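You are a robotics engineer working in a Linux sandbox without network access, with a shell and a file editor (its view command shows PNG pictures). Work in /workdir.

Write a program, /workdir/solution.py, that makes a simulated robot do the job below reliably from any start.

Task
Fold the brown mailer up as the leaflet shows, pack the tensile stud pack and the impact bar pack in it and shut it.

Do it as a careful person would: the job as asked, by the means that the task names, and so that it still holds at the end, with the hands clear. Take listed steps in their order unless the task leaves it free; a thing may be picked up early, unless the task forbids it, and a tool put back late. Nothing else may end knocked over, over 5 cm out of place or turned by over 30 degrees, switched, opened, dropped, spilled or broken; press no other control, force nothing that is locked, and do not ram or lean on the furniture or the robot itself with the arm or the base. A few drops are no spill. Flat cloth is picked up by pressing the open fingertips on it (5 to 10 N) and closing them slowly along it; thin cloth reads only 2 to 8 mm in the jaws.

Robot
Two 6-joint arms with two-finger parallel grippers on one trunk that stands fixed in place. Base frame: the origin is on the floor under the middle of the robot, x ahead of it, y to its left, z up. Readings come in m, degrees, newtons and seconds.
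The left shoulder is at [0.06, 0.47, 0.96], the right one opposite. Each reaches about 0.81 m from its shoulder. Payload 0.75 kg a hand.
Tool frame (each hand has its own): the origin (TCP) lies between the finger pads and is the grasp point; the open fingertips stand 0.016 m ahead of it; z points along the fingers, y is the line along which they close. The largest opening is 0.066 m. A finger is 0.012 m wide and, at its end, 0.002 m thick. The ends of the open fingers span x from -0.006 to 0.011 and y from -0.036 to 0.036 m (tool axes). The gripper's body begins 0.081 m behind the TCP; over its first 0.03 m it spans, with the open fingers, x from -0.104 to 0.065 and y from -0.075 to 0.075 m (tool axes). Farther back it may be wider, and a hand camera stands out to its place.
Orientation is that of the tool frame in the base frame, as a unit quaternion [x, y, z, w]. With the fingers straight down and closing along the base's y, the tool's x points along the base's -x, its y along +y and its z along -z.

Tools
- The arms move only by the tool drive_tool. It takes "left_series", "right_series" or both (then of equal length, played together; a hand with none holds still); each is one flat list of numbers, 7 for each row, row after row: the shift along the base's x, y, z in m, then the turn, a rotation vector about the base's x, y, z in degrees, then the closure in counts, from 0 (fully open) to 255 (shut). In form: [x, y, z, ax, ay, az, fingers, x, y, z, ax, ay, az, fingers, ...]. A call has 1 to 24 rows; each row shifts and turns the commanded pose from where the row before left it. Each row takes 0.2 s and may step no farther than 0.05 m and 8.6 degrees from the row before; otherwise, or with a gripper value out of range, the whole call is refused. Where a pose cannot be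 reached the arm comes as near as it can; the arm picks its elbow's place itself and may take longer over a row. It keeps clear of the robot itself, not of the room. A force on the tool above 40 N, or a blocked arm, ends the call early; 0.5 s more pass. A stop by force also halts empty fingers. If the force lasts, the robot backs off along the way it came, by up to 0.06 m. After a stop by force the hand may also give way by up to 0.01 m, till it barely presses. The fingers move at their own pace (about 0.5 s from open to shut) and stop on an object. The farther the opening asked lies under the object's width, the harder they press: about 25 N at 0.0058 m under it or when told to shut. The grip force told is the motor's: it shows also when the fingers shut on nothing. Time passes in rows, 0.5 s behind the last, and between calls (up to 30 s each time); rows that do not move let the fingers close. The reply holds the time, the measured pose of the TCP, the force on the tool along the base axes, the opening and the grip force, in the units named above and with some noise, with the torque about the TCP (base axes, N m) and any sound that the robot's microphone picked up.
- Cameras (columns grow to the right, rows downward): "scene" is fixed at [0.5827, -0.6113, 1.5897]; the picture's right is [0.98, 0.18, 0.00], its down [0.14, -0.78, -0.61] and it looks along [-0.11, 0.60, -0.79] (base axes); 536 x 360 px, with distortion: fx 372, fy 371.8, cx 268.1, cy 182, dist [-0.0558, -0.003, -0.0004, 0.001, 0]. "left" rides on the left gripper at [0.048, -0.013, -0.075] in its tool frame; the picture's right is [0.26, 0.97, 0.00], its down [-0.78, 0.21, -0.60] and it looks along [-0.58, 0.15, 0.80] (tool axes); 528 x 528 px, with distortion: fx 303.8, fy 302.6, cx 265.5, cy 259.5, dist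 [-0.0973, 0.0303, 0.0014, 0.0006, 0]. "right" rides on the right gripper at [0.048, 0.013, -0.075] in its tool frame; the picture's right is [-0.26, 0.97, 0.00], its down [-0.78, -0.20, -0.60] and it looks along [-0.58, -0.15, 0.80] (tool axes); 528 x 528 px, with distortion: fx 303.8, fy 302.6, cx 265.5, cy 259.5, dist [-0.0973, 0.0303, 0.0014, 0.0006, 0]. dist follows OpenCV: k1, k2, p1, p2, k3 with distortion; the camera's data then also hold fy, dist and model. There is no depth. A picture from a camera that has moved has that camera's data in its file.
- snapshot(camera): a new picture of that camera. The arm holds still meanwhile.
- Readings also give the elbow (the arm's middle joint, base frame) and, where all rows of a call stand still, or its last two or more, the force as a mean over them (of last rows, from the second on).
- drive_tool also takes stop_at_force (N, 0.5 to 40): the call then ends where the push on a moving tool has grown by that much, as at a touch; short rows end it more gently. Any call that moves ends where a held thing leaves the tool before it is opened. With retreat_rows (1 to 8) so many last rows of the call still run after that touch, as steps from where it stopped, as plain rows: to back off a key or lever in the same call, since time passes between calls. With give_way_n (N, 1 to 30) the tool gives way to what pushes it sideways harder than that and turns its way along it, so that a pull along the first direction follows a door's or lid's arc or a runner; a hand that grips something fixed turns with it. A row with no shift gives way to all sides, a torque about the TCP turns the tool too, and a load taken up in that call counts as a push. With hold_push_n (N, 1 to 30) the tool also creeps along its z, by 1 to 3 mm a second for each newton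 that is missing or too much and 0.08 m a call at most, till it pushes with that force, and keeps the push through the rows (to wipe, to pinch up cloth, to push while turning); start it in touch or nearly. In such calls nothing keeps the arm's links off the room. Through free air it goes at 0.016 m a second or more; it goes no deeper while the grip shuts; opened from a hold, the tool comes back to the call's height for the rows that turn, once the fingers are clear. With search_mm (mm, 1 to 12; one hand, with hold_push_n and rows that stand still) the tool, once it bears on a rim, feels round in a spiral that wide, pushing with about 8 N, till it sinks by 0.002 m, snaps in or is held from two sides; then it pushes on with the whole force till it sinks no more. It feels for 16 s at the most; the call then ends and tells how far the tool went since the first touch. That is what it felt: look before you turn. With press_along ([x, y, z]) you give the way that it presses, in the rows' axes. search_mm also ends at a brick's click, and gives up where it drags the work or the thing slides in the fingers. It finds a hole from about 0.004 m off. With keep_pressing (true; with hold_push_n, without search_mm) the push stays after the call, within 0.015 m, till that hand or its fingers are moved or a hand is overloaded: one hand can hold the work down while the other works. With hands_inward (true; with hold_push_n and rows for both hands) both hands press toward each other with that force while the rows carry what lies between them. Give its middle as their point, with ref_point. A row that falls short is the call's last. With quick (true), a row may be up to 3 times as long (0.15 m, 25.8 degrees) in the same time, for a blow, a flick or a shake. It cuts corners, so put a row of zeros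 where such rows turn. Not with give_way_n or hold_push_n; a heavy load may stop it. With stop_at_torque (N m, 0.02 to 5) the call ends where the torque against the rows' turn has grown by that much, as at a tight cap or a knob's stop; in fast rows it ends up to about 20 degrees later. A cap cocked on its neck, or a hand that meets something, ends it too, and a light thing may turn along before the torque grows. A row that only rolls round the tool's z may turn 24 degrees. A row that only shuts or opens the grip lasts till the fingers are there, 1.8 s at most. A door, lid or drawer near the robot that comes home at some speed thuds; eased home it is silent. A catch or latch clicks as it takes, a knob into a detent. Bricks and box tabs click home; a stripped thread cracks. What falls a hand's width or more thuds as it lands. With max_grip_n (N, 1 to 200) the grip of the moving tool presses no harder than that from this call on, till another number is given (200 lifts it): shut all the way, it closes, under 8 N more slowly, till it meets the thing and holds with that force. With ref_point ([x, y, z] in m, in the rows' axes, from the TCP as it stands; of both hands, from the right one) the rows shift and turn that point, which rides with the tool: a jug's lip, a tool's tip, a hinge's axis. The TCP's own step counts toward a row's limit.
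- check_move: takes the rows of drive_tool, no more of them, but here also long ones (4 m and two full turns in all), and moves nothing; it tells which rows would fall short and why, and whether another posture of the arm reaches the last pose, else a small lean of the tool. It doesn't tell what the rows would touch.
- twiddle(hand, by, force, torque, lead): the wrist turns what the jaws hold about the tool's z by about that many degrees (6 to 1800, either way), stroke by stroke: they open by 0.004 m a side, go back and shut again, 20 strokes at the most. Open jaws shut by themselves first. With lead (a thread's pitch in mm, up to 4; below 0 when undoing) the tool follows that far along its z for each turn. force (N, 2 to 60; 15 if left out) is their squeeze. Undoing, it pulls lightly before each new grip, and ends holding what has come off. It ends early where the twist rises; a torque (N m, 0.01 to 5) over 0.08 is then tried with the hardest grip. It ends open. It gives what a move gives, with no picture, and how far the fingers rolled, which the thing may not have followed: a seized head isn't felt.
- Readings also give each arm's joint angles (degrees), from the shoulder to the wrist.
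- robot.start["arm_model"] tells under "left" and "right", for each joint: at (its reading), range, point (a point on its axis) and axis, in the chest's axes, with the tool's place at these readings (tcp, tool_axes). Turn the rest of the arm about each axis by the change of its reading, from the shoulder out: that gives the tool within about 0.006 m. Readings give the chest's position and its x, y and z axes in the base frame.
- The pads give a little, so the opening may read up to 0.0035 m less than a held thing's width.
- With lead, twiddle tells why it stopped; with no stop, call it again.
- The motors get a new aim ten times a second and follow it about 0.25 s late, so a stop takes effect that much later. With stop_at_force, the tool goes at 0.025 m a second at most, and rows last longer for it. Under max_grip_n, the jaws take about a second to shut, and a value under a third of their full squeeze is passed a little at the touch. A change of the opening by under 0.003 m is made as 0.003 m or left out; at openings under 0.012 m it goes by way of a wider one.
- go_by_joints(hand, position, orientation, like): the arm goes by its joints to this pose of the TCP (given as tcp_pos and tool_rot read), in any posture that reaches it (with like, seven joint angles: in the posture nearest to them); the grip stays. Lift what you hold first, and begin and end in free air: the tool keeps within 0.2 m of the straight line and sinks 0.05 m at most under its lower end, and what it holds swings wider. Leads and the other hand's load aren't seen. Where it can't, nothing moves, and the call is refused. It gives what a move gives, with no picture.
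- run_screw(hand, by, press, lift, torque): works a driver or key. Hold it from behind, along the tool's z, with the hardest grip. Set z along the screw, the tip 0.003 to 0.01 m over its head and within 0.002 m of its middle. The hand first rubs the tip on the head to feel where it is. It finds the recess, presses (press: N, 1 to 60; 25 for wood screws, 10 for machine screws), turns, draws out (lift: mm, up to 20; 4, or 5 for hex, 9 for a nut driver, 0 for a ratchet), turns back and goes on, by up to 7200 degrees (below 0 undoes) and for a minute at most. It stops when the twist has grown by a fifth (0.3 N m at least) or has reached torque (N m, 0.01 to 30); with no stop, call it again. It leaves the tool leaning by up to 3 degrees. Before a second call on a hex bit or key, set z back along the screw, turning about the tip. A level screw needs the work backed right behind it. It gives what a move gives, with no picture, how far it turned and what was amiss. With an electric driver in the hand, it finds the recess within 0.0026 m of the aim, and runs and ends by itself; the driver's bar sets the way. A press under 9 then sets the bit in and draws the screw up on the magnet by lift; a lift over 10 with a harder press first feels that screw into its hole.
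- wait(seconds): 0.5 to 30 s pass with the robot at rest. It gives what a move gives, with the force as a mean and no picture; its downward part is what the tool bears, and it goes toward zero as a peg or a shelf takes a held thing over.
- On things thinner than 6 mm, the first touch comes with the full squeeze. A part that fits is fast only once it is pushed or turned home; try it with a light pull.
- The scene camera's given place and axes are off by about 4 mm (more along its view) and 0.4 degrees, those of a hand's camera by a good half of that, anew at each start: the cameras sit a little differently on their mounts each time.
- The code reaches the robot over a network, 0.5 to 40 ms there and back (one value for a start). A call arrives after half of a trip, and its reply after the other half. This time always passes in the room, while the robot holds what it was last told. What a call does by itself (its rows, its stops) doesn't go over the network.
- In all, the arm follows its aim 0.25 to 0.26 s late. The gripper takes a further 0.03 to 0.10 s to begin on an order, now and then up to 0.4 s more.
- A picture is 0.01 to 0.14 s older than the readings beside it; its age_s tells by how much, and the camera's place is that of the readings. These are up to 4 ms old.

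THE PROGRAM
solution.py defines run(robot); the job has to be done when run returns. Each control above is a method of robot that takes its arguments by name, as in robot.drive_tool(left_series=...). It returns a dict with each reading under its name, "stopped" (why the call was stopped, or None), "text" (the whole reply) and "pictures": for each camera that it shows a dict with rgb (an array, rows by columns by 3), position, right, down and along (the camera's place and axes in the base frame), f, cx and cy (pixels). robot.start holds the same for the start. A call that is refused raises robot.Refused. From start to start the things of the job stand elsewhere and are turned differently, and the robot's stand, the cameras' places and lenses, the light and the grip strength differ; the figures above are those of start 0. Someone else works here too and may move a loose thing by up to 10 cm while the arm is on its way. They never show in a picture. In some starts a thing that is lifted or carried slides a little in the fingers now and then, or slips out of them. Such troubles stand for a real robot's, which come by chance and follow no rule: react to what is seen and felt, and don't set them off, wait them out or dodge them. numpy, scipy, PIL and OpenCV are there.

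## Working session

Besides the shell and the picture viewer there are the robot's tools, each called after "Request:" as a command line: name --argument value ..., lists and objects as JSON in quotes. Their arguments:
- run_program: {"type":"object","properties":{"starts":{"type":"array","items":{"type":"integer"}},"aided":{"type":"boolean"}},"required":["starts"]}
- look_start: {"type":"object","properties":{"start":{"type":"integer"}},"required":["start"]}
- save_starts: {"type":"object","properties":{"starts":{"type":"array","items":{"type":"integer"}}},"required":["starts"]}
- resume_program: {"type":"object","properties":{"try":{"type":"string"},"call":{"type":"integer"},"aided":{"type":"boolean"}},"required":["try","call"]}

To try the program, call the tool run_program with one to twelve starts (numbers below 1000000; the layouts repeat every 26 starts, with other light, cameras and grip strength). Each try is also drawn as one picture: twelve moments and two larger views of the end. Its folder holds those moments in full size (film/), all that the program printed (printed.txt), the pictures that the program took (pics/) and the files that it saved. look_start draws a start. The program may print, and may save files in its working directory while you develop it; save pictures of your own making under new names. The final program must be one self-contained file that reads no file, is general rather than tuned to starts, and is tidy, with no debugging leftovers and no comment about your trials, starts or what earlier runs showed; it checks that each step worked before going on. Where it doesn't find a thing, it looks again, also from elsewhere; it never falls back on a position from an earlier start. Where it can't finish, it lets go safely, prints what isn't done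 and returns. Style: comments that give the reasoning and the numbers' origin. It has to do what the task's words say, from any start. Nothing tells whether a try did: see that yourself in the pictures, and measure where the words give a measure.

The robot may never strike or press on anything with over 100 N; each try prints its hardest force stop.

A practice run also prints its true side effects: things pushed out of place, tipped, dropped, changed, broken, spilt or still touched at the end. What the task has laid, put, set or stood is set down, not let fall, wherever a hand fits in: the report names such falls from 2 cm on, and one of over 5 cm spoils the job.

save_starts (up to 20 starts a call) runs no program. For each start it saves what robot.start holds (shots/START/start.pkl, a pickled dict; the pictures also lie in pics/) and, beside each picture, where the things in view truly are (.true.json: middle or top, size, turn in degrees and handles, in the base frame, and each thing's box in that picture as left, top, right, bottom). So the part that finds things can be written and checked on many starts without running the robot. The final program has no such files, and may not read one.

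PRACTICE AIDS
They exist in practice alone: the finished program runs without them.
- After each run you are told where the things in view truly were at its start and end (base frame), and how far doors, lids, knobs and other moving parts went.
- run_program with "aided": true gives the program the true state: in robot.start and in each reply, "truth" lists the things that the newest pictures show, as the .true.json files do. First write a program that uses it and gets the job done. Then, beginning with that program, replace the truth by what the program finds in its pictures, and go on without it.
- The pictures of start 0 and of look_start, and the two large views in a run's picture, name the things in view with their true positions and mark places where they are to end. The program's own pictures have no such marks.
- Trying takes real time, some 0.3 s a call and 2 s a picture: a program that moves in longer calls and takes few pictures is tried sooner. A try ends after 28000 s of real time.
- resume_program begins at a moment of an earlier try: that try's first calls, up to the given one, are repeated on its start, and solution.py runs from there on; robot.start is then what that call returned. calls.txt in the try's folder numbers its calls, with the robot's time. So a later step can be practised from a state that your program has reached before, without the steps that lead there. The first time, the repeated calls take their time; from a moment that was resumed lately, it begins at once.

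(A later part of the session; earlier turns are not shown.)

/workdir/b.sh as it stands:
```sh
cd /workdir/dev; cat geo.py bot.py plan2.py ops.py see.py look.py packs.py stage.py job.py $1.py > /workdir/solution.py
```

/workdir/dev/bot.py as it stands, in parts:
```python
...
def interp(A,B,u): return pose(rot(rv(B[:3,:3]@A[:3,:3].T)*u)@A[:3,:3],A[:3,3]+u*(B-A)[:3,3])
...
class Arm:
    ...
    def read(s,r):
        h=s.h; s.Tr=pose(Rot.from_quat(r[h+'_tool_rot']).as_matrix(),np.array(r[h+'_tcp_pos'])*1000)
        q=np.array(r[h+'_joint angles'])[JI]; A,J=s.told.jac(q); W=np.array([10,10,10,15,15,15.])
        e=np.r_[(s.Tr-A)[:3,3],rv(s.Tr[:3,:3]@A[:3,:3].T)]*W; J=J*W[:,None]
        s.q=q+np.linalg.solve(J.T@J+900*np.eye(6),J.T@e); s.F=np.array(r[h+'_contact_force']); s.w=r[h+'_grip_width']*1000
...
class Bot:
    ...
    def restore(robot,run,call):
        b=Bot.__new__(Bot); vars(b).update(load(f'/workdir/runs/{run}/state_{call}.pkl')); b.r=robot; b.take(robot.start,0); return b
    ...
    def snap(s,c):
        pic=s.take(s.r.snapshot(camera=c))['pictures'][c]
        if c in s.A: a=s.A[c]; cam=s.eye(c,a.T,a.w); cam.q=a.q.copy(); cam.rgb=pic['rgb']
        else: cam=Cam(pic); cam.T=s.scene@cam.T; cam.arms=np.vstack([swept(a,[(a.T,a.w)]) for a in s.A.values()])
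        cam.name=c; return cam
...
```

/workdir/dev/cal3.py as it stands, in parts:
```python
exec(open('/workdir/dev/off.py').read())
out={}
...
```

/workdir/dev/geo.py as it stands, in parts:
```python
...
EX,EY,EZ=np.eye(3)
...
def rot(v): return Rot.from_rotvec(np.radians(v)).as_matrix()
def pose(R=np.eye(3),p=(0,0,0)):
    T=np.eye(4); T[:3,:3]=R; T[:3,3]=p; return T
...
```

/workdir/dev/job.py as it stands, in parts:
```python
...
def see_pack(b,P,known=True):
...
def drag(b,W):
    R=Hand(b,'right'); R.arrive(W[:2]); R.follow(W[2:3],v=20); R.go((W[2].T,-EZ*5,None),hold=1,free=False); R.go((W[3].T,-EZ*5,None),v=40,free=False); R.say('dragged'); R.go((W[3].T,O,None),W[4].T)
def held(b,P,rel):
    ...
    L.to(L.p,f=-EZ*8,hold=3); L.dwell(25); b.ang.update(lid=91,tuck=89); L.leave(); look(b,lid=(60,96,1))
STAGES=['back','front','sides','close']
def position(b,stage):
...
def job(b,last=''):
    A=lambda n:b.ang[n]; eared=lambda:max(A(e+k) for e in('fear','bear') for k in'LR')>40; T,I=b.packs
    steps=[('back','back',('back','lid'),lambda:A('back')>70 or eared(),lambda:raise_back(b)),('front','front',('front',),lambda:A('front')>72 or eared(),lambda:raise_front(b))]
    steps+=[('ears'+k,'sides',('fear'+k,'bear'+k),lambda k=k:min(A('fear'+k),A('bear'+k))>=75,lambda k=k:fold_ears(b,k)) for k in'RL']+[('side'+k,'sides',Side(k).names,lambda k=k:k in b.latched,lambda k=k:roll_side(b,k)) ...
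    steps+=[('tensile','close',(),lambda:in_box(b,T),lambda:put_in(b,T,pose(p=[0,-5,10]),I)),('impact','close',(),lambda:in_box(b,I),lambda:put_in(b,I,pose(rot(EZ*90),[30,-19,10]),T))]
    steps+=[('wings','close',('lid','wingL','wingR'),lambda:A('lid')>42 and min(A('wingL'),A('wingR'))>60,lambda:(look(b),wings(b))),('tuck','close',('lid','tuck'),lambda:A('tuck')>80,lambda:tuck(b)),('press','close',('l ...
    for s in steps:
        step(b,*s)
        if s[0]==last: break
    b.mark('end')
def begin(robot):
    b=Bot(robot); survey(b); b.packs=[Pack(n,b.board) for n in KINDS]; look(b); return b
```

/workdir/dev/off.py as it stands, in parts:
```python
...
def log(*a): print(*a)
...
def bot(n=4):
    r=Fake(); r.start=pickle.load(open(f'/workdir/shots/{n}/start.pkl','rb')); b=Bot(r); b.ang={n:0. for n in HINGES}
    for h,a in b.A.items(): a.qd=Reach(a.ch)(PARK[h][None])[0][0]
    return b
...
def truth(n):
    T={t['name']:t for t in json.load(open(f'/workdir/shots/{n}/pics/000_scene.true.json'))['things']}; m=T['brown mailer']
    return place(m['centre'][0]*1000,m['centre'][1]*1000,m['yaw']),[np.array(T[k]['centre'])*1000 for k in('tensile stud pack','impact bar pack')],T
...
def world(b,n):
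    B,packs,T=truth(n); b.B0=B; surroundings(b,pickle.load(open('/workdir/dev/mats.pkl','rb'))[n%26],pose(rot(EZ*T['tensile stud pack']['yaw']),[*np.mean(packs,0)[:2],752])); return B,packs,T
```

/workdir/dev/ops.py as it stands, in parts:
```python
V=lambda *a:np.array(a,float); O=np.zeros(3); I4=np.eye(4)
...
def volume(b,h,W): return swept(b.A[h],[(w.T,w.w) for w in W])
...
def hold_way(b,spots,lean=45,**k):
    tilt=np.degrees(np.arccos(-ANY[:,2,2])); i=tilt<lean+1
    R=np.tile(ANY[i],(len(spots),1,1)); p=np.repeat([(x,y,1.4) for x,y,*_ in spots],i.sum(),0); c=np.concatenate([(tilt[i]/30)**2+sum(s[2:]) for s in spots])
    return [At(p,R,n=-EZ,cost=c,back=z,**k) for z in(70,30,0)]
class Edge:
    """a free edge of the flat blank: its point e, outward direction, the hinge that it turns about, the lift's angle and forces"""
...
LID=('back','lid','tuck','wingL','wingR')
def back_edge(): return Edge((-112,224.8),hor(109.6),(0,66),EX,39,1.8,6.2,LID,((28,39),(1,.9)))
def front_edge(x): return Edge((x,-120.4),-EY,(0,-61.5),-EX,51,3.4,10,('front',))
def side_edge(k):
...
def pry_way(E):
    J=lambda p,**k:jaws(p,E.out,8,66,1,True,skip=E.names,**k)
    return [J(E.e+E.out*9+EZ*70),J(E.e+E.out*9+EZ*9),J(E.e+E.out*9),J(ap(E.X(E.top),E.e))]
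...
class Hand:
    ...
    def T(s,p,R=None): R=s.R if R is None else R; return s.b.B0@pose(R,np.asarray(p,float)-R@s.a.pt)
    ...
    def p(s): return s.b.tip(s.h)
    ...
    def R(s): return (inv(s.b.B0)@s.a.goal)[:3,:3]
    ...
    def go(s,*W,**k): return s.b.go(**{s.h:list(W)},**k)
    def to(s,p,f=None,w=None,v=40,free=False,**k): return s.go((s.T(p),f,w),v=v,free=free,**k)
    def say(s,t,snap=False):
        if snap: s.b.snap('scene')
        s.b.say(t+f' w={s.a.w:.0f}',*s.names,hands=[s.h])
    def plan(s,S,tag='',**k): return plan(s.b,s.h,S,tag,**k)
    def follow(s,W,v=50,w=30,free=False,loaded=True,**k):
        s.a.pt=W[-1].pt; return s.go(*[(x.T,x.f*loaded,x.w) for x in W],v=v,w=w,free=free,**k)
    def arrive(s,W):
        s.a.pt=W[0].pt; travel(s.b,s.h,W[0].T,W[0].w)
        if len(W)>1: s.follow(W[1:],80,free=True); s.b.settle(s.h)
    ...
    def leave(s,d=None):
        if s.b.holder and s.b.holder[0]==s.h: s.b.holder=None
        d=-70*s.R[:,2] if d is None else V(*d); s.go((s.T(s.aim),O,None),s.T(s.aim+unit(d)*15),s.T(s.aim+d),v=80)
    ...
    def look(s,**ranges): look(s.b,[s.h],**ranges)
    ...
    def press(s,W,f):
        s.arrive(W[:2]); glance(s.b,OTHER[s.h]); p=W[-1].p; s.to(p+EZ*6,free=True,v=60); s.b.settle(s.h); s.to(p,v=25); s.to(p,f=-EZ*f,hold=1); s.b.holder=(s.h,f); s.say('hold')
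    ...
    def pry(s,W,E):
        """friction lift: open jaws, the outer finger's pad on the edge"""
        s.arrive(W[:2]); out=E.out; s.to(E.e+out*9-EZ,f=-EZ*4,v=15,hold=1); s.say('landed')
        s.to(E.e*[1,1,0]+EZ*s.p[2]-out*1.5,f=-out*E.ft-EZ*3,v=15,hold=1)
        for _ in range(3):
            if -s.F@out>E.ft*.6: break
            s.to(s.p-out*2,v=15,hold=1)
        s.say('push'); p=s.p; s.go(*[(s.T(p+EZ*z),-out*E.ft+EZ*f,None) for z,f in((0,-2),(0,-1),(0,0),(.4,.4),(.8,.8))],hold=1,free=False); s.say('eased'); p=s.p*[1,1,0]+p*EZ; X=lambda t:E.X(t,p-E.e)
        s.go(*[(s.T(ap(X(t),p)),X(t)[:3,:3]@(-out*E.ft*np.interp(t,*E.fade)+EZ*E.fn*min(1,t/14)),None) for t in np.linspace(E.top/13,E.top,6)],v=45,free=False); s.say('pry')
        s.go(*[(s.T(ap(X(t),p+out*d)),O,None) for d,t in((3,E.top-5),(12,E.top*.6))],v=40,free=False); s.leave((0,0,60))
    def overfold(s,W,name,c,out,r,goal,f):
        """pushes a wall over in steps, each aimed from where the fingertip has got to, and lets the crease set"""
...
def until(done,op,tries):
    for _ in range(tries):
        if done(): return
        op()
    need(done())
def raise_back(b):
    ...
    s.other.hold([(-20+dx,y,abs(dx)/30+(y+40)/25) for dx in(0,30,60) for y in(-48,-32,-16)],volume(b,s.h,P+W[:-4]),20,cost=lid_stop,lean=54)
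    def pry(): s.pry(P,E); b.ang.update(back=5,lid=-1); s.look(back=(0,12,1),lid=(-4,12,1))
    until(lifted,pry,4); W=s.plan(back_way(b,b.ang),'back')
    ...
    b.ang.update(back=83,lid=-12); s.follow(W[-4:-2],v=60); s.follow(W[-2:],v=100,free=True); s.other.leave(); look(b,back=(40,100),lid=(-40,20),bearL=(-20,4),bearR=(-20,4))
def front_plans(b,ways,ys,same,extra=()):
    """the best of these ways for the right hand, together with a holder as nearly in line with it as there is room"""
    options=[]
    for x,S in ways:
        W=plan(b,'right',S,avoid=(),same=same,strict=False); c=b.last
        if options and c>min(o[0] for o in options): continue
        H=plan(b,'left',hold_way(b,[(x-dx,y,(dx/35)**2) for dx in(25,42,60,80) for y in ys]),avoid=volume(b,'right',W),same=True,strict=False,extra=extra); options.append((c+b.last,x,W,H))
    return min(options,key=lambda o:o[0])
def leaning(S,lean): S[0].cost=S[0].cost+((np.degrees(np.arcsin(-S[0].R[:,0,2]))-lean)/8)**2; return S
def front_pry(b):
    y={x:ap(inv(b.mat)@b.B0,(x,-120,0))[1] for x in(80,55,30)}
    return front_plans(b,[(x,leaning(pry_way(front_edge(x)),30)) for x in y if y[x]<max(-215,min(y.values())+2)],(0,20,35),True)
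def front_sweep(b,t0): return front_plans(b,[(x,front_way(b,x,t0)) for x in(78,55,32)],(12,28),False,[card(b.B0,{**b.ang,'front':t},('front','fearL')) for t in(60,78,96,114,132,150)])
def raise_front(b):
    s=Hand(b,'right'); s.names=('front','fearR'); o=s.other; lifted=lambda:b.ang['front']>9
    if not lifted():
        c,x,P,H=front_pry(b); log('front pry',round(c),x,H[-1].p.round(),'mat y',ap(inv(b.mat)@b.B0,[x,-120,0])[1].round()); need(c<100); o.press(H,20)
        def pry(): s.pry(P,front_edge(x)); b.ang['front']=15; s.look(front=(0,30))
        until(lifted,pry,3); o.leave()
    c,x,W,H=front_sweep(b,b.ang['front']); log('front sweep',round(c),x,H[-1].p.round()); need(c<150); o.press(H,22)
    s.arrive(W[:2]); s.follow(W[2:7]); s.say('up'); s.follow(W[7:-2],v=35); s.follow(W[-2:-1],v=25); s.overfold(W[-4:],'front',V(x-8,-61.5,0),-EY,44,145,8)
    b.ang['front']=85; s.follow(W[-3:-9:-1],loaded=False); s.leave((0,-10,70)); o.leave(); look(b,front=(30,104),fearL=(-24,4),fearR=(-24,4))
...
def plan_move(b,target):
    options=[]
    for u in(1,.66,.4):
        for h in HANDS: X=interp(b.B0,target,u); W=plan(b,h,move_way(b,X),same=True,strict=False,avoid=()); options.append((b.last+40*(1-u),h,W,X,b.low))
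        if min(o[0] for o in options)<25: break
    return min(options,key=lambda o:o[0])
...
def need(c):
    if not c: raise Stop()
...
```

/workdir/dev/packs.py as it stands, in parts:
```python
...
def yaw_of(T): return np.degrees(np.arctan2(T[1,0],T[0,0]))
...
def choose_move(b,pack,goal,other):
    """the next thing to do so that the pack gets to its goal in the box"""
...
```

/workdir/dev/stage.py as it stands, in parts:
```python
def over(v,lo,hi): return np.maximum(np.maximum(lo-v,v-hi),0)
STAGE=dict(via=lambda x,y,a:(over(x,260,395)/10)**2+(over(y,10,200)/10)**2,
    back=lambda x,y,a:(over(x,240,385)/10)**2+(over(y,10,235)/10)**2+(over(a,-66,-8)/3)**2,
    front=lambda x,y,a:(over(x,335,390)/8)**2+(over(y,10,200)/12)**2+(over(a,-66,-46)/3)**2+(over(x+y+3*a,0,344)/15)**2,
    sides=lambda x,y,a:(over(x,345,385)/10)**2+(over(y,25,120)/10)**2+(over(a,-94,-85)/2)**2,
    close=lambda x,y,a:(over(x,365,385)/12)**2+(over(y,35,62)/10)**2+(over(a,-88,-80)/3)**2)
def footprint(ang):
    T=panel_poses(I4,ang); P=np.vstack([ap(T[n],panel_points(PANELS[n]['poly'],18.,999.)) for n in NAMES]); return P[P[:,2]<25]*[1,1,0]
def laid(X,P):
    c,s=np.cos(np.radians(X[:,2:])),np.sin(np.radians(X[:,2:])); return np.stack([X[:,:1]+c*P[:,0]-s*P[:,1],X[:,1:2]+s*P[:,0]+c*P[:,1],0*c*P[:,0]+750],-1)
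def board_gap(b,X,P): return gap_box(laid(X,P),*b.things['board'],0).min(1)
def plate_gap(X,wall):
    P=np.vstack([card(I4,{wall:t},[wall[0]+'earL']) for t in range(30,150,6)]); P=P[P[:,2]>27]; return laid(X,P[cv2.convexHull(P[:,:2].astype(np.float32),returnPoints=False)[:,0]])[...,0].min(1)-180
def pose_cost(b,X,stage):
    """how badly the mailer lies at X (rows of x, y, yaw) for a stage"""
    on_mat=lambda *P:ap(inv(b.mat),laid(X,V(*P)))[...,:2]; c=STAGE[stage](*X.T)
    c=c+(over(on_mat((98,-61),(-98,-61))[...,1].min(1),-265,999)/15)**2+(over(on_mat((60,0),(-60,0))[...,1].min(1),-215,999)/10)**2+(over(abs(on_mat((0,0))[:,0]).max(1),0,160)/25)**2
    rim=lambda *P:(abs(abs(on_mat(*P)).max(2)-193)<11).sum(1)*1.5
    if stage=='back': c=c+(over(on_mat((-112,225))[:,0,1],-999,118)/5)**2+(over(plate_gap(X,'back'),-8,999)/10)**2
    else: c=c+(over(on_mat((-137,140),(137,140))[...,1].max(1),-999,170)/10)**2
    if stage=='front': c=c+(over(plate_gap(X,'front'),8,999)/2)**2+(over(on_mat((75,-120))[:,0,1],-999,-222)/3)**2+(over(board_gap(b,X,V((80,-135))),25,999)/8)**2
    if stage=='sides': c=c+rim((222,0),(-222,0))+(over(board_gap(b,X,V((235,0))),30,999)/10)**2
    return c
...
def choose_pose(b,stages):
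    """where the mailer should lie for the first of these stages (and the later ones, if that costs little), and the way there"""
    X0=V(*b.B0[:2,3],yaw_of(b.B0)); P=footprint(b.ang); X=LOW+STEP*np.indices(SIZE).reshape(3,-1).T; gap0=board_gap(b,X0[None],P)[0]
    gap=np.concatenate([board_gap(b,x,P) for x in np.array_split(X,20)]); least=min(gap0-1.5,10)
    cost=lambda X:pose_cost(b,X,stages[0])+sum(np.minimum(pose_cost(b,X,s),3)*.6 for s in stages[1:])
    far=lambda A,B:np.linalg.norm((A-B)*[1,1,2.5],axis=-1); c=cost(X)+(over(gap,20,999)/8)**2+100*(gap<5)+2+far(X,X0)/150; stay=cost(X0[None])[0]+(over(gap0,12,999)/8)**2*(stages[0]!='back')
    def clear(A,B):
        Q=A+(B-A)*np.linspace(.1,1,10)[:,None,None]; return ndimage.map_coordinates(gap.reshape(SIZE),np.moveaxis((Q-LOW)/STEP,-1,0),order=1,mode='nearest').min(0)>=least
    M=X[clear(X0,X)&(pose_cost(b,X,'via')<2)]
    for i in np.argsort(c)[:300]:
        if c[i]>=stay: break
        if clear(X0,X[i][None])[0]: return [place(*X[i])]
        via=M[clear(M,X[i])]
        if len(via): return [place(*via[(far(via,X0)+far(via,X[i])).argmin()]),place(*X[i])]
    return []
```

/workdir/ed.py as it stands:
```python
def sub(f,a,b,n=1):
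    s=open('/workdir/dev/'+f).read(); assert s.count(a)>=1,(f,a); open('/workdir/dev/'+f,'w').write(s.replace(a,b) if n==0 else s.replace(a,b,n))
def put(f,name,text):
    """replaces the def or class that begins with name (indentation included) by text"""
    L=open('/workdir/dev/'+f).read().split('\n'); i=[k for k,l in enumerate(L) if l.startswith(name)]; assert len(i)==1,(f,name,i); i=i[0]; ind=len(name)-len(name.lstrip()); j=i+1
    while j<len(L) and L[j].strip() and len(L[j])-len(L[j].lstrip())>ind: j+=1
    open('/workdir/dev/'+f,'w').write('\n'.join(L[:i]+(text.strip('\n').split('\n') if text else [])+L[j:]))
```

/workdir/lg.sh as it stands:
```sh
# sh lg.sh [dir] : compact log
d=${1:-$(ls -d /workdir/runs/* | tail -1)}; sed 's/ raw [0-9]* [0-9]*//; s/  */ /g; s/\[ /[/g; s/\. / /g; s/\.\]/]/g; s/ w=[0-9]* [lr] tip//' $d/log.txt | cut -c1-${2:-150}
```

```bash
cd /workdir; cat > /tmp/p.py <<'E'
exec(open('/workdir/ed.py').read())
sub('ops.py',"def back_edge(): return Edge((-112,224.8),hor(109.6),(0,66),EX,39,1.8,6.2,LID,((28,39),(1,.9)))","def back_edge(ft=6.2,top=39): return Edge((-112,224.8),hor(109.6),(0,66),EX,top,1.8,ft,LID,((28,39),(1,.9)))")
sub('ops.py',"def front_edge(x): return Edge((x,-120.4),-EY,(0,-61.5),-EX,51,3.4,10,('front',))","def front_edge(x,top=51): return Edge((x,-120.4),-EY,(0,-61.5),-EX,top,3.4,10,('front',))")
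sub('ops.py',"""s.say('landed')
""","""s.say('landed')
        if s.p[2]<-4.6: s.to(E.e+out*9+EZ,f=O,v=20); s.to(E.e+out*1.5+EZ,v=20,hold=1); s.to(E.e+out*1.5-EZ,f=-EZ*3,v=15,hold=1); s.say('again')
""")
sub('ops.py',"def pry(): s.pry(P,E); b.ang.update(back=5,lid=-1); s.look(back=(0,12,1),lid=(-4,12,1))","""forces=iter((4,4.7,5.4,6.2))
    def pry(): s.pry(P,back_edge(6.2,20)); s.say('first',True); s.pry(P,back_edge(next(forces))); b.ang.update(back=5,lid=-1); s.look(back=(0,12,1),lid=(-4,12,1))""")
put('ops.py','def front_plans(',"""def front_plans(b,ways,offsets,ys,same,extra=()):
    \"\"\"the best of these ways for the right hand, together with a holder as nearly in line with it as there is room\"\"\"
    options=[]
    for x,S in ways:
        W=plan(b,'right',S,avoid=(),same=same,strict=False); c=b.last
        if options and c>min(o[0] for o in options): continue
        H=plan(b,'left',hold_way(b,[(x-dx,y,(dx/35)**2) for dx in offsets for y in ys if abs(x-dx)<90]),avoid=volume(b,'right',W),same=True,strict=False,extra=extra); options.append((c+b.last,x,W,H))
    return min(options,key=lambda o:o[0])""")
put('ops.py','def leaning(','')
put('ops.py','def front_pry(',"""def front_pry(b):
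    y={x:ap(inv(b.mat)@b.B0,(x,-120,0))[1] for x in(75,40,-40,-75)}
    return front_plans(b,[(x,pry_way(front_edge(x))) for x in y if y[x]<max(-216,min(y.values())+2)],(0,20,40),(-20,10,40),True)""")
sub('ops.py',"for x in(78,55,32)],(12,28)","for x in(78,55,32)],(25,42,60,80),(12,28)")
put('ops.py','def raise_front(',"""def loosen_front(b):
    s=Hand(b,'right'); s.names=('front','fearR'); o=s.other; top=51 if plate_gap(pose_row(b.B0),'front')[0]>5 else 29
    c,x,P,H=front_pry(b); log('front pry',round(c),x,H[-1].p.round(),'mat y',ap(inv(b.mat)@b.B0,[x,-120,0])[1].round(),top); need(c<100); o.press(H,20)
    def pry(): s.pry(P,front_edge(x,top)); b.ang['front']=top*.4; s.look(front=(0,30,1))
    until(lambda:b.ang['front']>7,pry,3); o.leave(); look(b)
def raise_front(b):
    s=Hand(b,'right'); s.names=('front','fearR'); o=s.other
    c,x,W,H=front_sweep(b,b.ang['front']); log('front sweep',round(c),x,H[-1].p.round()); need(c<150); o.press(H,22)
    s.arrive(W[:2]); s.follow(W[2:7]); s.say('up'); s.follow(W[7:-2],v=35); s.follow(W[-2:-1],v=25); s.overfold(W[-4:],'front',V(x-8,-61.5,0),-EY,44,145,8)
    b.ang['front']=85; s.follow(W[-3:-9:-1],loaded=False); s.leave((0,-10,70)); o.leave(); look(b,front=(10,104),fearL=(-24,4),fearR=(-24,4))""")
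sub('stage.py',"def footprint(","def pose_row(T): return V(*T[:2,3],yaw_of(T))[None]\ndef footprint(")
sub('stage.py',"    back=lambda","    loosen=lambda x,y,a:0*x,\n    back=lambda")
sub('stage.py',"(over(on_mat((75,-120))[:,0,1],-999,-222)/3)**2+(over(board_gap(b,X,V((80,-135))),25,999)/8)**2","(over(board_gap(b,X,V((80,-135))),25,999)/8)**2")
sub('stage.py',"    if stage=='back': c=c+","""    if stage=='loosen':
        P=[(x,-120) for x in(75,40,-40,-75)]; c=c+((over(on_mat(*P)[...,1],-999,-221)/3)**2+(over(laid(X,V(*P))[...,0],205,999)/5)**2).min(1)+pose_cost(b,X,'back')
    elif stage=='back': c=c+""")
sub('stage.py',"(over(y,10,200)/12)**2+(over(a,-66,-46)/3)**2","(over(y,10,210)/12)**2+(over(a,-66,-46)/3)**2")
sub('stage.py',"*(stages[0]!='back')","*(b.ang['back']>60)")
sub('job.py',"STAGES=['back',","STAGES=['loosen','back',")
sub('job.py',"steps=[('back',","steps=[('loosen','loosen',('front',),lambda:A('front')>7,lambda:loosen_front(b)),('back',")
sub('job.py',"R.follow(W[2:3],v=20); R.go((W[2].T,-EZ*5,None),hold=1,free=False);","R.say('above'); R.follow(W[2:3],v=20); R.go((W[2].T,-EZ*5,None),hold=1,free=False); R.say('on');")
E
python3 /tmp/p.py; cat > /tmp/t2.py <<'E'
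exec(open('/workdir/dev/off.py').read())
for n in map(int,sys.argv[1:]):
    b=bot(n); world(b,n); o=[n]; P=lambda T:(*map(round,T[:2,3]),round(yaw_of(T))); o+=[P(b.B0)]
    for st,ang in(('loosen',dict(front=11)),('back',dict(back=83,lid=-12)),('front',dict(front=85)),('sides',dict(fearL=90,fearR=90,bearL=90,bearR=90,outerL=90,outerR=90,topL=90,topR=90,innerL=90,innerR=90,back=89,front=89,lid=-22)),('close',{})):
        o.append('| '+st[:2])
        for k in range(4):
            W=choose_pose(b,STAGES[STAGES.index(st):])
            if not W: break
            if b.ang['back']<60: X=W[0]; o.append(P(X))
            else: c,h,_,X,low=plan_move(b,W[0]); o.append(f'{h[0]}{c:.0f}{P(X)}'+(str(low) if c>40 else ''))
            b.B0=X
        c=pose_cost(b,V(*b.B0[:2,3],yaw_of(b.B0))[None],st)[0]
        if c>.5: o.append('c%.0f'%c)
        if st=='loosen': c,x,W,H=front_pry(b); o.append(f'P{c:.0f}:{x}/{H[-1].p[0]:.0f}')
        if st=='front': c,x,W,H=front_sweep(b,11); o.append(f'S{c:.0f}:{x}/{H[-1].p[0]:.0f}')
        b.ang.update(ang)
    print(*[str(x).replace(', ',',') for x in o],flush=True)
E
export OMP_NUM_THREADS=1; timeout 560 python3 /tmp/t2.py 0 1 2 3 4 5 6 7 8 9 10 11 12 > /tmp/a1.txt 2>&1 & timeout 560 python3 /tmp/t2.py 13 14 15 16 17 18 19 20 21 22 23 24 25 > /tmp/a2.txt 2>&1; wait; cat /tmp/a1.txt /tmp/a2.txt
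```

```text
0 (348,115,-66) | lo (345,45,-66) P2:75/55 | ba | fr S31:55/-5 | si l1(365,45,-86) | cl
1 (301,149,-55) | lo (285,135,-46) P2:75/75 | ba | fr l13(345,145,-62) S26:55/-5 | si l1(365,55,-90) | cl
2 (339,100,-67) | lo (315,75,-58) P3:75/75 | ba | fr l3(345,85,-62) S26:55/-5 | si l1(365,65,-86) | cl
3 (346,182,-46) | lo (325,165,-42) P2:75/75 | ba | fr l8(345,185,-66) S31:55/-5 | si l1(335,145,-82) l1(355,65,-90) | cl c1
4 (371,27,-53) | lo (345,15,-42) P1:40/40 | ba | fr l3(365,15,-46) S25:55/-5 | si l1(365,35,-86) | cl
5 (304,164,-47) | lo (275,155,-42) P2:75/75 | ba | fr l21(345,215,-66) c2 S52:55/13 | si l1(335,205,-70) l1(365,65,-86) | cl
6 (348,91,-61) | lo (315,75,-62) P5:75/75 | ba | fr l3(345,65,-66) S33:55/-5 | si l1(365,55,-86) | cl
7 (298,138,-23) | lo P6:-40/-40 | ba | fr l31(345,185,-62) S30:55/-5 | si l1(335,165,-66) l1(365,65,-86) | cl
8 (317,75,-27) | lo (325,65,-26) P13:-75/-75 | ba | fr l19(365,65,-46) S25:55/-5 | si l1(365,55,-86) | cl
9 (370,32,-33) | lo P1:-40/-40 | ba | fr l4(365,35,-46) S25:55/-5 | si l1(375,35,-86) | cl
10 (340,20,-8) | lo P1:-40/-40 | ba | fr l11(365,65,-46) S25:55/-5 | si l1(365,45,-86) | cl
11 (355,146,-78) | lo (345,65,-66) P2:75/75 | ba | fr S33:55/-5 | si l1(375,55,-86) | cl
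12 (276,62,-38) | lo P1:75/75 | ba | fr l18(345,85,-66) S34:55/-5 | si l1(365,55,-86) | cl
13 (283,95,-68) | lo (255,75,-50) P19:75/75 | ba | fr l8(345,125,-62) S26:55/-5 | si l1(345,125,-82) l1(345,105,-94) | cl l1(365,55,-86)
14 (352,89,-40) | lo P2:-40/-40 | ba | fr l4(365,115,-46) S37:32/-48 | si l1(355,95,-62) l1(365,55,-86) | cl
15 (338,52,-27) | lo c1 P5:-75/-75 | ba | fr l9(365,85,-46) S25:55/-5 | si l1(365,55,-86) | cl
16 (270,146,-34) | lo c1 P1:75/75 | ba c1 | fr l31(335,215,-70) c2 S52:55/-25 | si l1(325,155,-90) l1(335,115,-94) c1 | cl l1(355,75,-86) c2
17 (334,153,-71) | lo (315,135,-66) P11:75/75 | ba | fr l3(345,135,-66) S38:32/-48 | si l1(365,65,-86) | cl
18 (246,156,-45) | lo (235,135,-42) c36 P662:-75/-75 | ba (275,195,-14) (315,185,-10) | fr l20(255,205,-14) l38(255,155,-70) l3(315,15,-82) c35 S711:78/-2 | si l2(325,95,-94) c4 | cl l1(335,75,-90) c8
19 (299,62,-43) | lo (295,55,-42) P1:75/75 | ba | fr l8(355,55,-54) S26:55/-5 | si l1(365,45,-86) | cl
20 (328,115,-16) | lo P2:-40/-40 | ba | fr l31(365,125,-50) S31:32/-28 | si l1(355,95,-70) l1(365,65,-90) | cl c1
21 (369,101,-62) | lo (345,45,-62) P2:75/55 | ba | fr S26:55/-5 | si l1(365,45,-86) | cl
22 (355,45,-29) | lo P1:40/40 | ba | fr l8(365,75,-46) S25:55/-5 | si l1(365,65,-74) l1(365,55,-86) | cl
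23 (328,38,-22) | lo P2:-40/-40 | ba | fr l13(365,85,-46) S25:55/-5 | si l1(365,55,-86) | cl
24 (301,231,-28) | lo (295,215,-26) P876:-40/-40 | ba | fr l29(285,205,-46) l21(335,235,-70) c7 S65:78/-2 | si l1(335,175,-82) l1(345,115,-90) | cl l1(355,65,-86) c1
25 (380,102,-56) | lo (365,115,-50) P1:40/40 | ba | fr S36:32/-48 | si l1(365,85,-78) l1(365,65,-86) | cl
```

```bash
cd /workdir; cat > /tmp/p.py <<'E'
exec(open('/workdir/ed.py').read())
sub('stage.py',"P=[(x,-120) for x in(75,40,-40,-75)]; c=c+((over(on_mat(*P)[...,1],-999,-221)/3)**2+(over(laid(X,V(*P))[...,0],205,999)/5)**2).min(1)+pose_cost(b,X,'back')",
"P=[(x,-120) for x in(75,40,-40,-75)]; Q=laid(X,V(*P)); c=(np.minimum((over(on_mat(*P)[...,1],-999,-221)/3)**2,7)+(over(Q[...,0]-.3*np.maximum(Q[...,1],0),205,999)/5)**2).min(1)+pose_cost(b,X,'back')")
sub('stage.py',"[...,1].max(1),-999,170)/10)**2","[...,1].max(1),-999,215 if stage=='front' else 170)/10)**2")
sub('ops.py',"""    return front_plans(b,[(x,pry_way(front_edge(x))) for x in y if y[x]<max(-216,min(y.values())+2)],(0,20,40),(-20,10,40),True)""",
"""    ways=[(x,pry_way(front_edge(x))) for x in y]
    for x,S in ways: S[0].cost=S[0].cost*(1 if y[x]<-216 else 8)+25*(y[x]>=-216)
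    return front_plans(b,ways,(0,20,40),(-20,10,40),True)""")
E
python3 /tmp/p.py; export OMP_NUM_THREADS=1; timeout 560 python3 /tmp/t2.py 5 13 18 > /tmp/a1.txt 2>&1 & timeout 560 python3 /tmp/t2.py 16 24 3 > /tmp/a2.txt 2>&1; wait; cat /tmp/a1.txt /tmp/a2.txt; cat > dev/e54.py <<'E'
def main(robot):
    b=begin(robot); job(b,'front')
E
sh b.sh e54
```

```text
5 (304,164,-47) | lo (275,155,-42) P2:75/75 | ba | fr l21(345,215,-66) c2 S52:55/13 | si l1(335,205,-70) l1(365,65,-86) | cl
13 (283,95,-68) | lo (255,75,-50) P19:75/75 | ba | fr l8(345,125,-62) S26:55/-5 | si l1(345,125,-82) l1(345,105,-94) | cl l1(365,55,-86)
18 (246,156,-45) | lo (275,195,-14) (315,185,-10) c7 P173:-75/-75 | ba | fr l20(255,205,-14) l18(255,205,-30) l37(325,235,-74) c18 S203:55/-5 | si l2(315,165,-90) l2(335,125,-94) c1 | cl l1(335,75,-90) c8
16 (270,146,-34) | lo c1 P1:75/75 | ba c1 | fr l31(335,215,-70) c2 S52:55/-25 | si l1(325,155,-90) l1(335,115,-94) c1 | cl l1(355,75,-86) c2
24 (301,231,-28) | lo (275,205,-38) P7:75/75 | ba | fr l31(335,235,-70) c7 S65:78/-2 | si l1(335,175,-82) l1(345,115,-90) | cl l1(355,65,-86) c1
3 (346,182,-46) | lo (325,165,-42) P2:75/75 | ba | fr l8(345,185,-66) S31:55/-5 | si l1(335,145,-82) l1(355,65,-90) | cl c1
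```

```bash
cd /workdir; cat > dev/e55.py <<'E'
def main(robot):
    b=Bot.restore(robot,'086_start25',652); T,I=b.packs; see_pack(b,I); kind,Q,W,G=choose_move(b,I,b.B0@pose(rot(EZ*90),[30,-19,10]),[T]); log(kind,[w.T[:3,3].round() for w in W],W[2].R.round(2),W[2].q.round(),W[3].q.round(),G[:3,3])
    R=Hand(b,'right'); R.arrive(W[:2]); R.say('above',True); R.follow(W[2:3],v=20); R.go((W[2].T,-EZ*5,None),hold=1,free=False); R.say('on',True); b.snap('right')
    for u in(.1,.3,.6,1): R.go((interp(W[2].T,W[3].T,u),-EZ*5,None),v=40,free=False); R.say('drag',True); log(b.truth[I.name]['centre'])
    b.snap('right')
E
sh b.sh e55
```

```text
(no output)
```

Request:
resume_program --try "086_start25" --call 652 --aided true

```text
start 25: the program ran to its end; ended at 1341 s after 22 calls; force stops 0; side effects: none; picture: runs/088_start25/film.png
truly, at the start (base frame, m): brown mailer middle [0.38, 0.102, 0.741], turned -56.0 degrees; tensile stud pack middle [0.572, -0.138, 0.756], turned 135.0 degrees; brown mailer inside top [0.383, 0.104, 0.743], turned -56.0 degrees; impact bar pack middle [0.64, -0.07, 0.756], turned 135.0 degrees; brown mailer left front ear middle [0.237, 0.154, 0.741], turned to -0.0 degrees (shut 90.0, open 0.0); brown mailer front wall middle [0.304, 0.051, 0.741], turned to 0.0 degrees (shut 90.0, open 0.0); brown mailer left outer wall middle [0.309, 0.208, 0.741], turned to 0.0 degrees (shut 90.0, open 0.0); brown mailer left wall top middle [0.29, 0.236, 0.741], turned to 0.0 degrees (shut 90.0, open 0.0); brown mailer left inner wall middle [0.272, 0.262, 0.741], turned to 0.0 degrees (shut 90.0, open 0.0); brown mailer left back ear middle [0.386, 0.254, 0.741], turned to 0.0 degrees (shut 90.0, open 0.0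); brown mailer right front ear middle [0.373, -0.05, 0.741], turned to -0.0 degrees (shut 90.0, open 0.0); brown mailer back wall middle [0.456, 0.153, 0.741], turned to -0.0 degrees (shut 90.0, open 0.0); brown mailer right outer wall middle [0.451, -0.004, 0.741], turned to 0.0 degrees (shut 90.0, open 0.0); brown mailer right wall top middle [0.469, -0.032, 0.741], turned to 0.0 degrees (shut 90.0, open 0.0); brown mailer right back ear middle [0.522, 0.051, 0.741], turned to 0.0 degrees (shut 90.0, open 0.0); brown mailer left lid wing middle [0.47, 0.294, 0.741], turned to 0.0 degrees (shut 90.0, open 0.0)
truly, at the end (base frame, m): brown mailer middle [0.378, 0.051, 0.741], turned -85.0 degrees; tensile stud pack middle [0.41, 0.059, 0.751], turned 97.0 degrees; brown mailer inside top [0.382, 0.052, 0.743], turned -85.0 degrees; impact bar pack middle [0.64, -0.07, 0.756], turned 135.0 degrees; dispatch board middle [0.606, -0.104, 0.744], turned 135.0 degrees; brown mailer right lid wing middle [0.471, -0.05, 0.857], turned to -0.0 degrees (shut 90.0, open 0.0); brown mailer right back ear middle [0.42, -0.041, 0.77], turned to 89.5 degrees (shut 90.0, open 0.0); brown mailer right outer wall middle [0.386, -0.047, 0.771], turned to 89.6 degrees (shut 90.0, open 0.0); brown mailer right wall top middle [0.385, -0.044, 0.801], turned to 80.5 degrees (shut 90.0, open 0.0); brown mailer right inner wall middle [0.385, -0.04, 0.773], turned to 98.7 degrees (shut 90.0, open 0.0); brown mailer left lid wing middle [0.453, 0.167, 0.857], turned to 1.2 degrees (shut 90.0, open 0.0); brown mailer right front ear middle [0.351, -0.046, 0.77], turned to 89.5 degrees (shut 90.0, open 0.0); brown mailer left wall top middle [0.37, 0.146, 0.801], turned to 80.9 degrees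 (shut 90.0, open 0.0); brown mailer back wall middle [0.439, 0.056, 0.771], turned to 89.2 degrees (shut 90.0, open 0.0); brown mailer lid middle [0.462, 0.058, 0.856], turned to -21.2 degrees (shut 90.0, open 0.0); brown mailer left outer wall middle [0.37, 0.15, 0.771], turned to 89.6 degrees (shut 90.0, open 0.0)
truly, parts that move: brown mailer left front ear turns from 90 (shut) to 0 (open) degrees: -0 at the start, -15.6 to 156.5 on the way, 89.5 at the end; brown mailer front wall turns from 90 (shut) to 0 (open) degrees: 0 at the start, 0 to 142.2 on the way, 89.3 at the end; brown mailer left outer wall turns from 90 (shut) to 0 (open) degrees: 0 at the start, 0 to 90.5 on the way, 89.6 at the end; brown mailer left wall top turns from 90 (shut) to 0 (open) degrees: 0 at the start, 0 to 98.2 on the way, 80.9 at the end; brown mailer left inner wall turns from 90 (shut) to 0 (open) degrees: 0 at the start, -0.1 to 107.2 on the way, 98.3 at the end; brown mailer left back ear turns from 90 (shut) to 0 (open) degrees: 0 at the start, -38.1 to 152.6 on the way, 89.5 at the end; brown mailer right front ear turns from 90 (shut) to 0 (open) degrees: -0 at the start, -15.6 to 146.5 on the way, 89.5 at the end; brown mailer back wall turns from 90 (shut) to 0 (open) degrees: -0 at the start, -0 to 149.1 on the way, 89.2 at the end
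```

```bash
cd /workdir; sh lg.sh "" 220; d=$(ls -d runs/* | tail -1); ls $d/pics | grep png | tr '\n' ' '
```

```text
 see imp 0 0.61 [640 -70 756] 135.0 0 err [-0.5 2.4 0.4] 0.8 in box [143 250 15] 40
drag [array([606., -116., 817]), array([632., -76., 792]), array([632., -76., 782]), array([567., -188., 782]), array([567., -188., 832])] [[-0.04 -0.89 0.45]
 [-0.64 0.37 0.67]
 [-0.77 -0.26 -0.59]] [28 61 58 67 24 -101] [19 45 95 103 30 -148] [574.48 -180.21 756.45]
661 above [140.8 251.8 38.7] err [0.1 0.6 0.8] P [-1.2 2.1 1.9] box [0 1 -0] -85.0 0
664 on [140.2 252.1 26.2] err [-0.6 0.9 -1.7] P [2.4 -4.1 -4.3] box [0 1 -0] -85.0 0
667 drag [152.5 244.8 26.2] err [1.1 1.1 -1.7] P [-0.2 -0 -3.4] box [0 1 -0] -85.0 0
[0.64, -0.07, 0.756]
669 drag [175.7 224.8 13.8] err [3 -4 -14.1] P [-0.1 0.1 2.6] box [0 1 -0] -85.0 0
[0.64, -0.07, 0.756]
671 drag [207.5 202.4 15.6] err [2.8 -4.1 -12.3] P [-5 9.2 -2.9] box [0 1 -0] -85.0 0
[0.64, -0.07, 0.756]
673 drag [249.6 172.2 16.5] err [2.2 -4.5 -11.4] P [-2.3 4.9 -1.7] box [0 1 -0] -85.0 0
[0.64, -0.07, 0.756]
711_right.png 714_right.png 720_scene.png 723_scene.png 724_right.png 726_scene.png 728_scene.png 730_scene.png 732_scene.png 733_right.png 
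```

```bash
cd /workdir; ls; wc -l dev/*.py | tail -80; ls runs | tail -12
```

```text
__pycache__
b.sh
crop.sh
dev
ed.py
last.sh
lg.sh
mont.py
old
pics
runs
shots
solution.py
start0
sum.sh
view
    22 dev/cal1.py
    38 dev/cal2.py
    29 dev/cal3.py
    21 dev/col.py
    56 dev/dry.py
    20 dev/e1.py
    16 dev/e10.py
    23 dev/e11.py
    25 dev/e12.py
    25 dev/e13.py
    34 dev/e14.py
    26 dev/e15.py
    12 dev/e16.py
    15 dev/e17.py
    11 dev/e18.py
     5 dev/e19.py
    14 dev/e2.py
     3 dev/e20.py
    15 dev/e21.py
    14 dev/e22.py
     3 dev/e23.py
    13 dev/e24.py
     5 dev/e25.py
     7 dev/e26.py
    14 dev/e3.py
     5 dev/e30.py
     8 dev/e31.py
    15 dev/e32.py
    10 dev/e33.py
     5 dev/e34.py
    14 dev/e35.py
     9 dev/e36.py
    10 dev/e37.py
    11 dev/e38.py
     3 dev/e39.py
    14 dev/e4.py
     9 dev/e40.py
    12 dev/e41.py
    17 dev/e42.py
    13 dev/e43.py
     5 dev/e44.py
    17 dev/e45.py
     2 dev/e46.py
    14 dev/e47.py
    17 dev/e48.py
    11 dev/e5.py
     2 dev/e50.py
    15 dev/e51.py
     2 dev/e52.py
     4 dev/e53.py
     2 dev/e54.py
     5 dev/e55.py
    12 dev/e6.py
    17 dev/e7.py
    22 dev/e8.py
    30 dev/e9.py
    82 dev/geo.py
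    13 dev/handview.py
    21 dev/id1.py
     9 dev/id2.py
    18 dev/id3.py
    23 dev/id4.py
    28 dev/id5.py
    99 dev/job.py
    42 dev/lib0.py
    74 dev/look.py
    14 dev/maps.py
    15 dev/maps2.py
    31 dev/maps3.py
    19 dev/off.py
   298 dev/ops.py
    63 dev/outline.py
    75 dev/packs.py
    69 dev/plan.py
   135 dev/plan2.py
   135 dev/prim.py
   130 dev/see.py
    43 dev/stage.py
    10 dev/util.py
  2395 total
084_start7
085_start7
086_start0
086_start10
086_start12
086_start14
086_start19
086_start2
086_start25
086_start7
087_start0
088_start25
```

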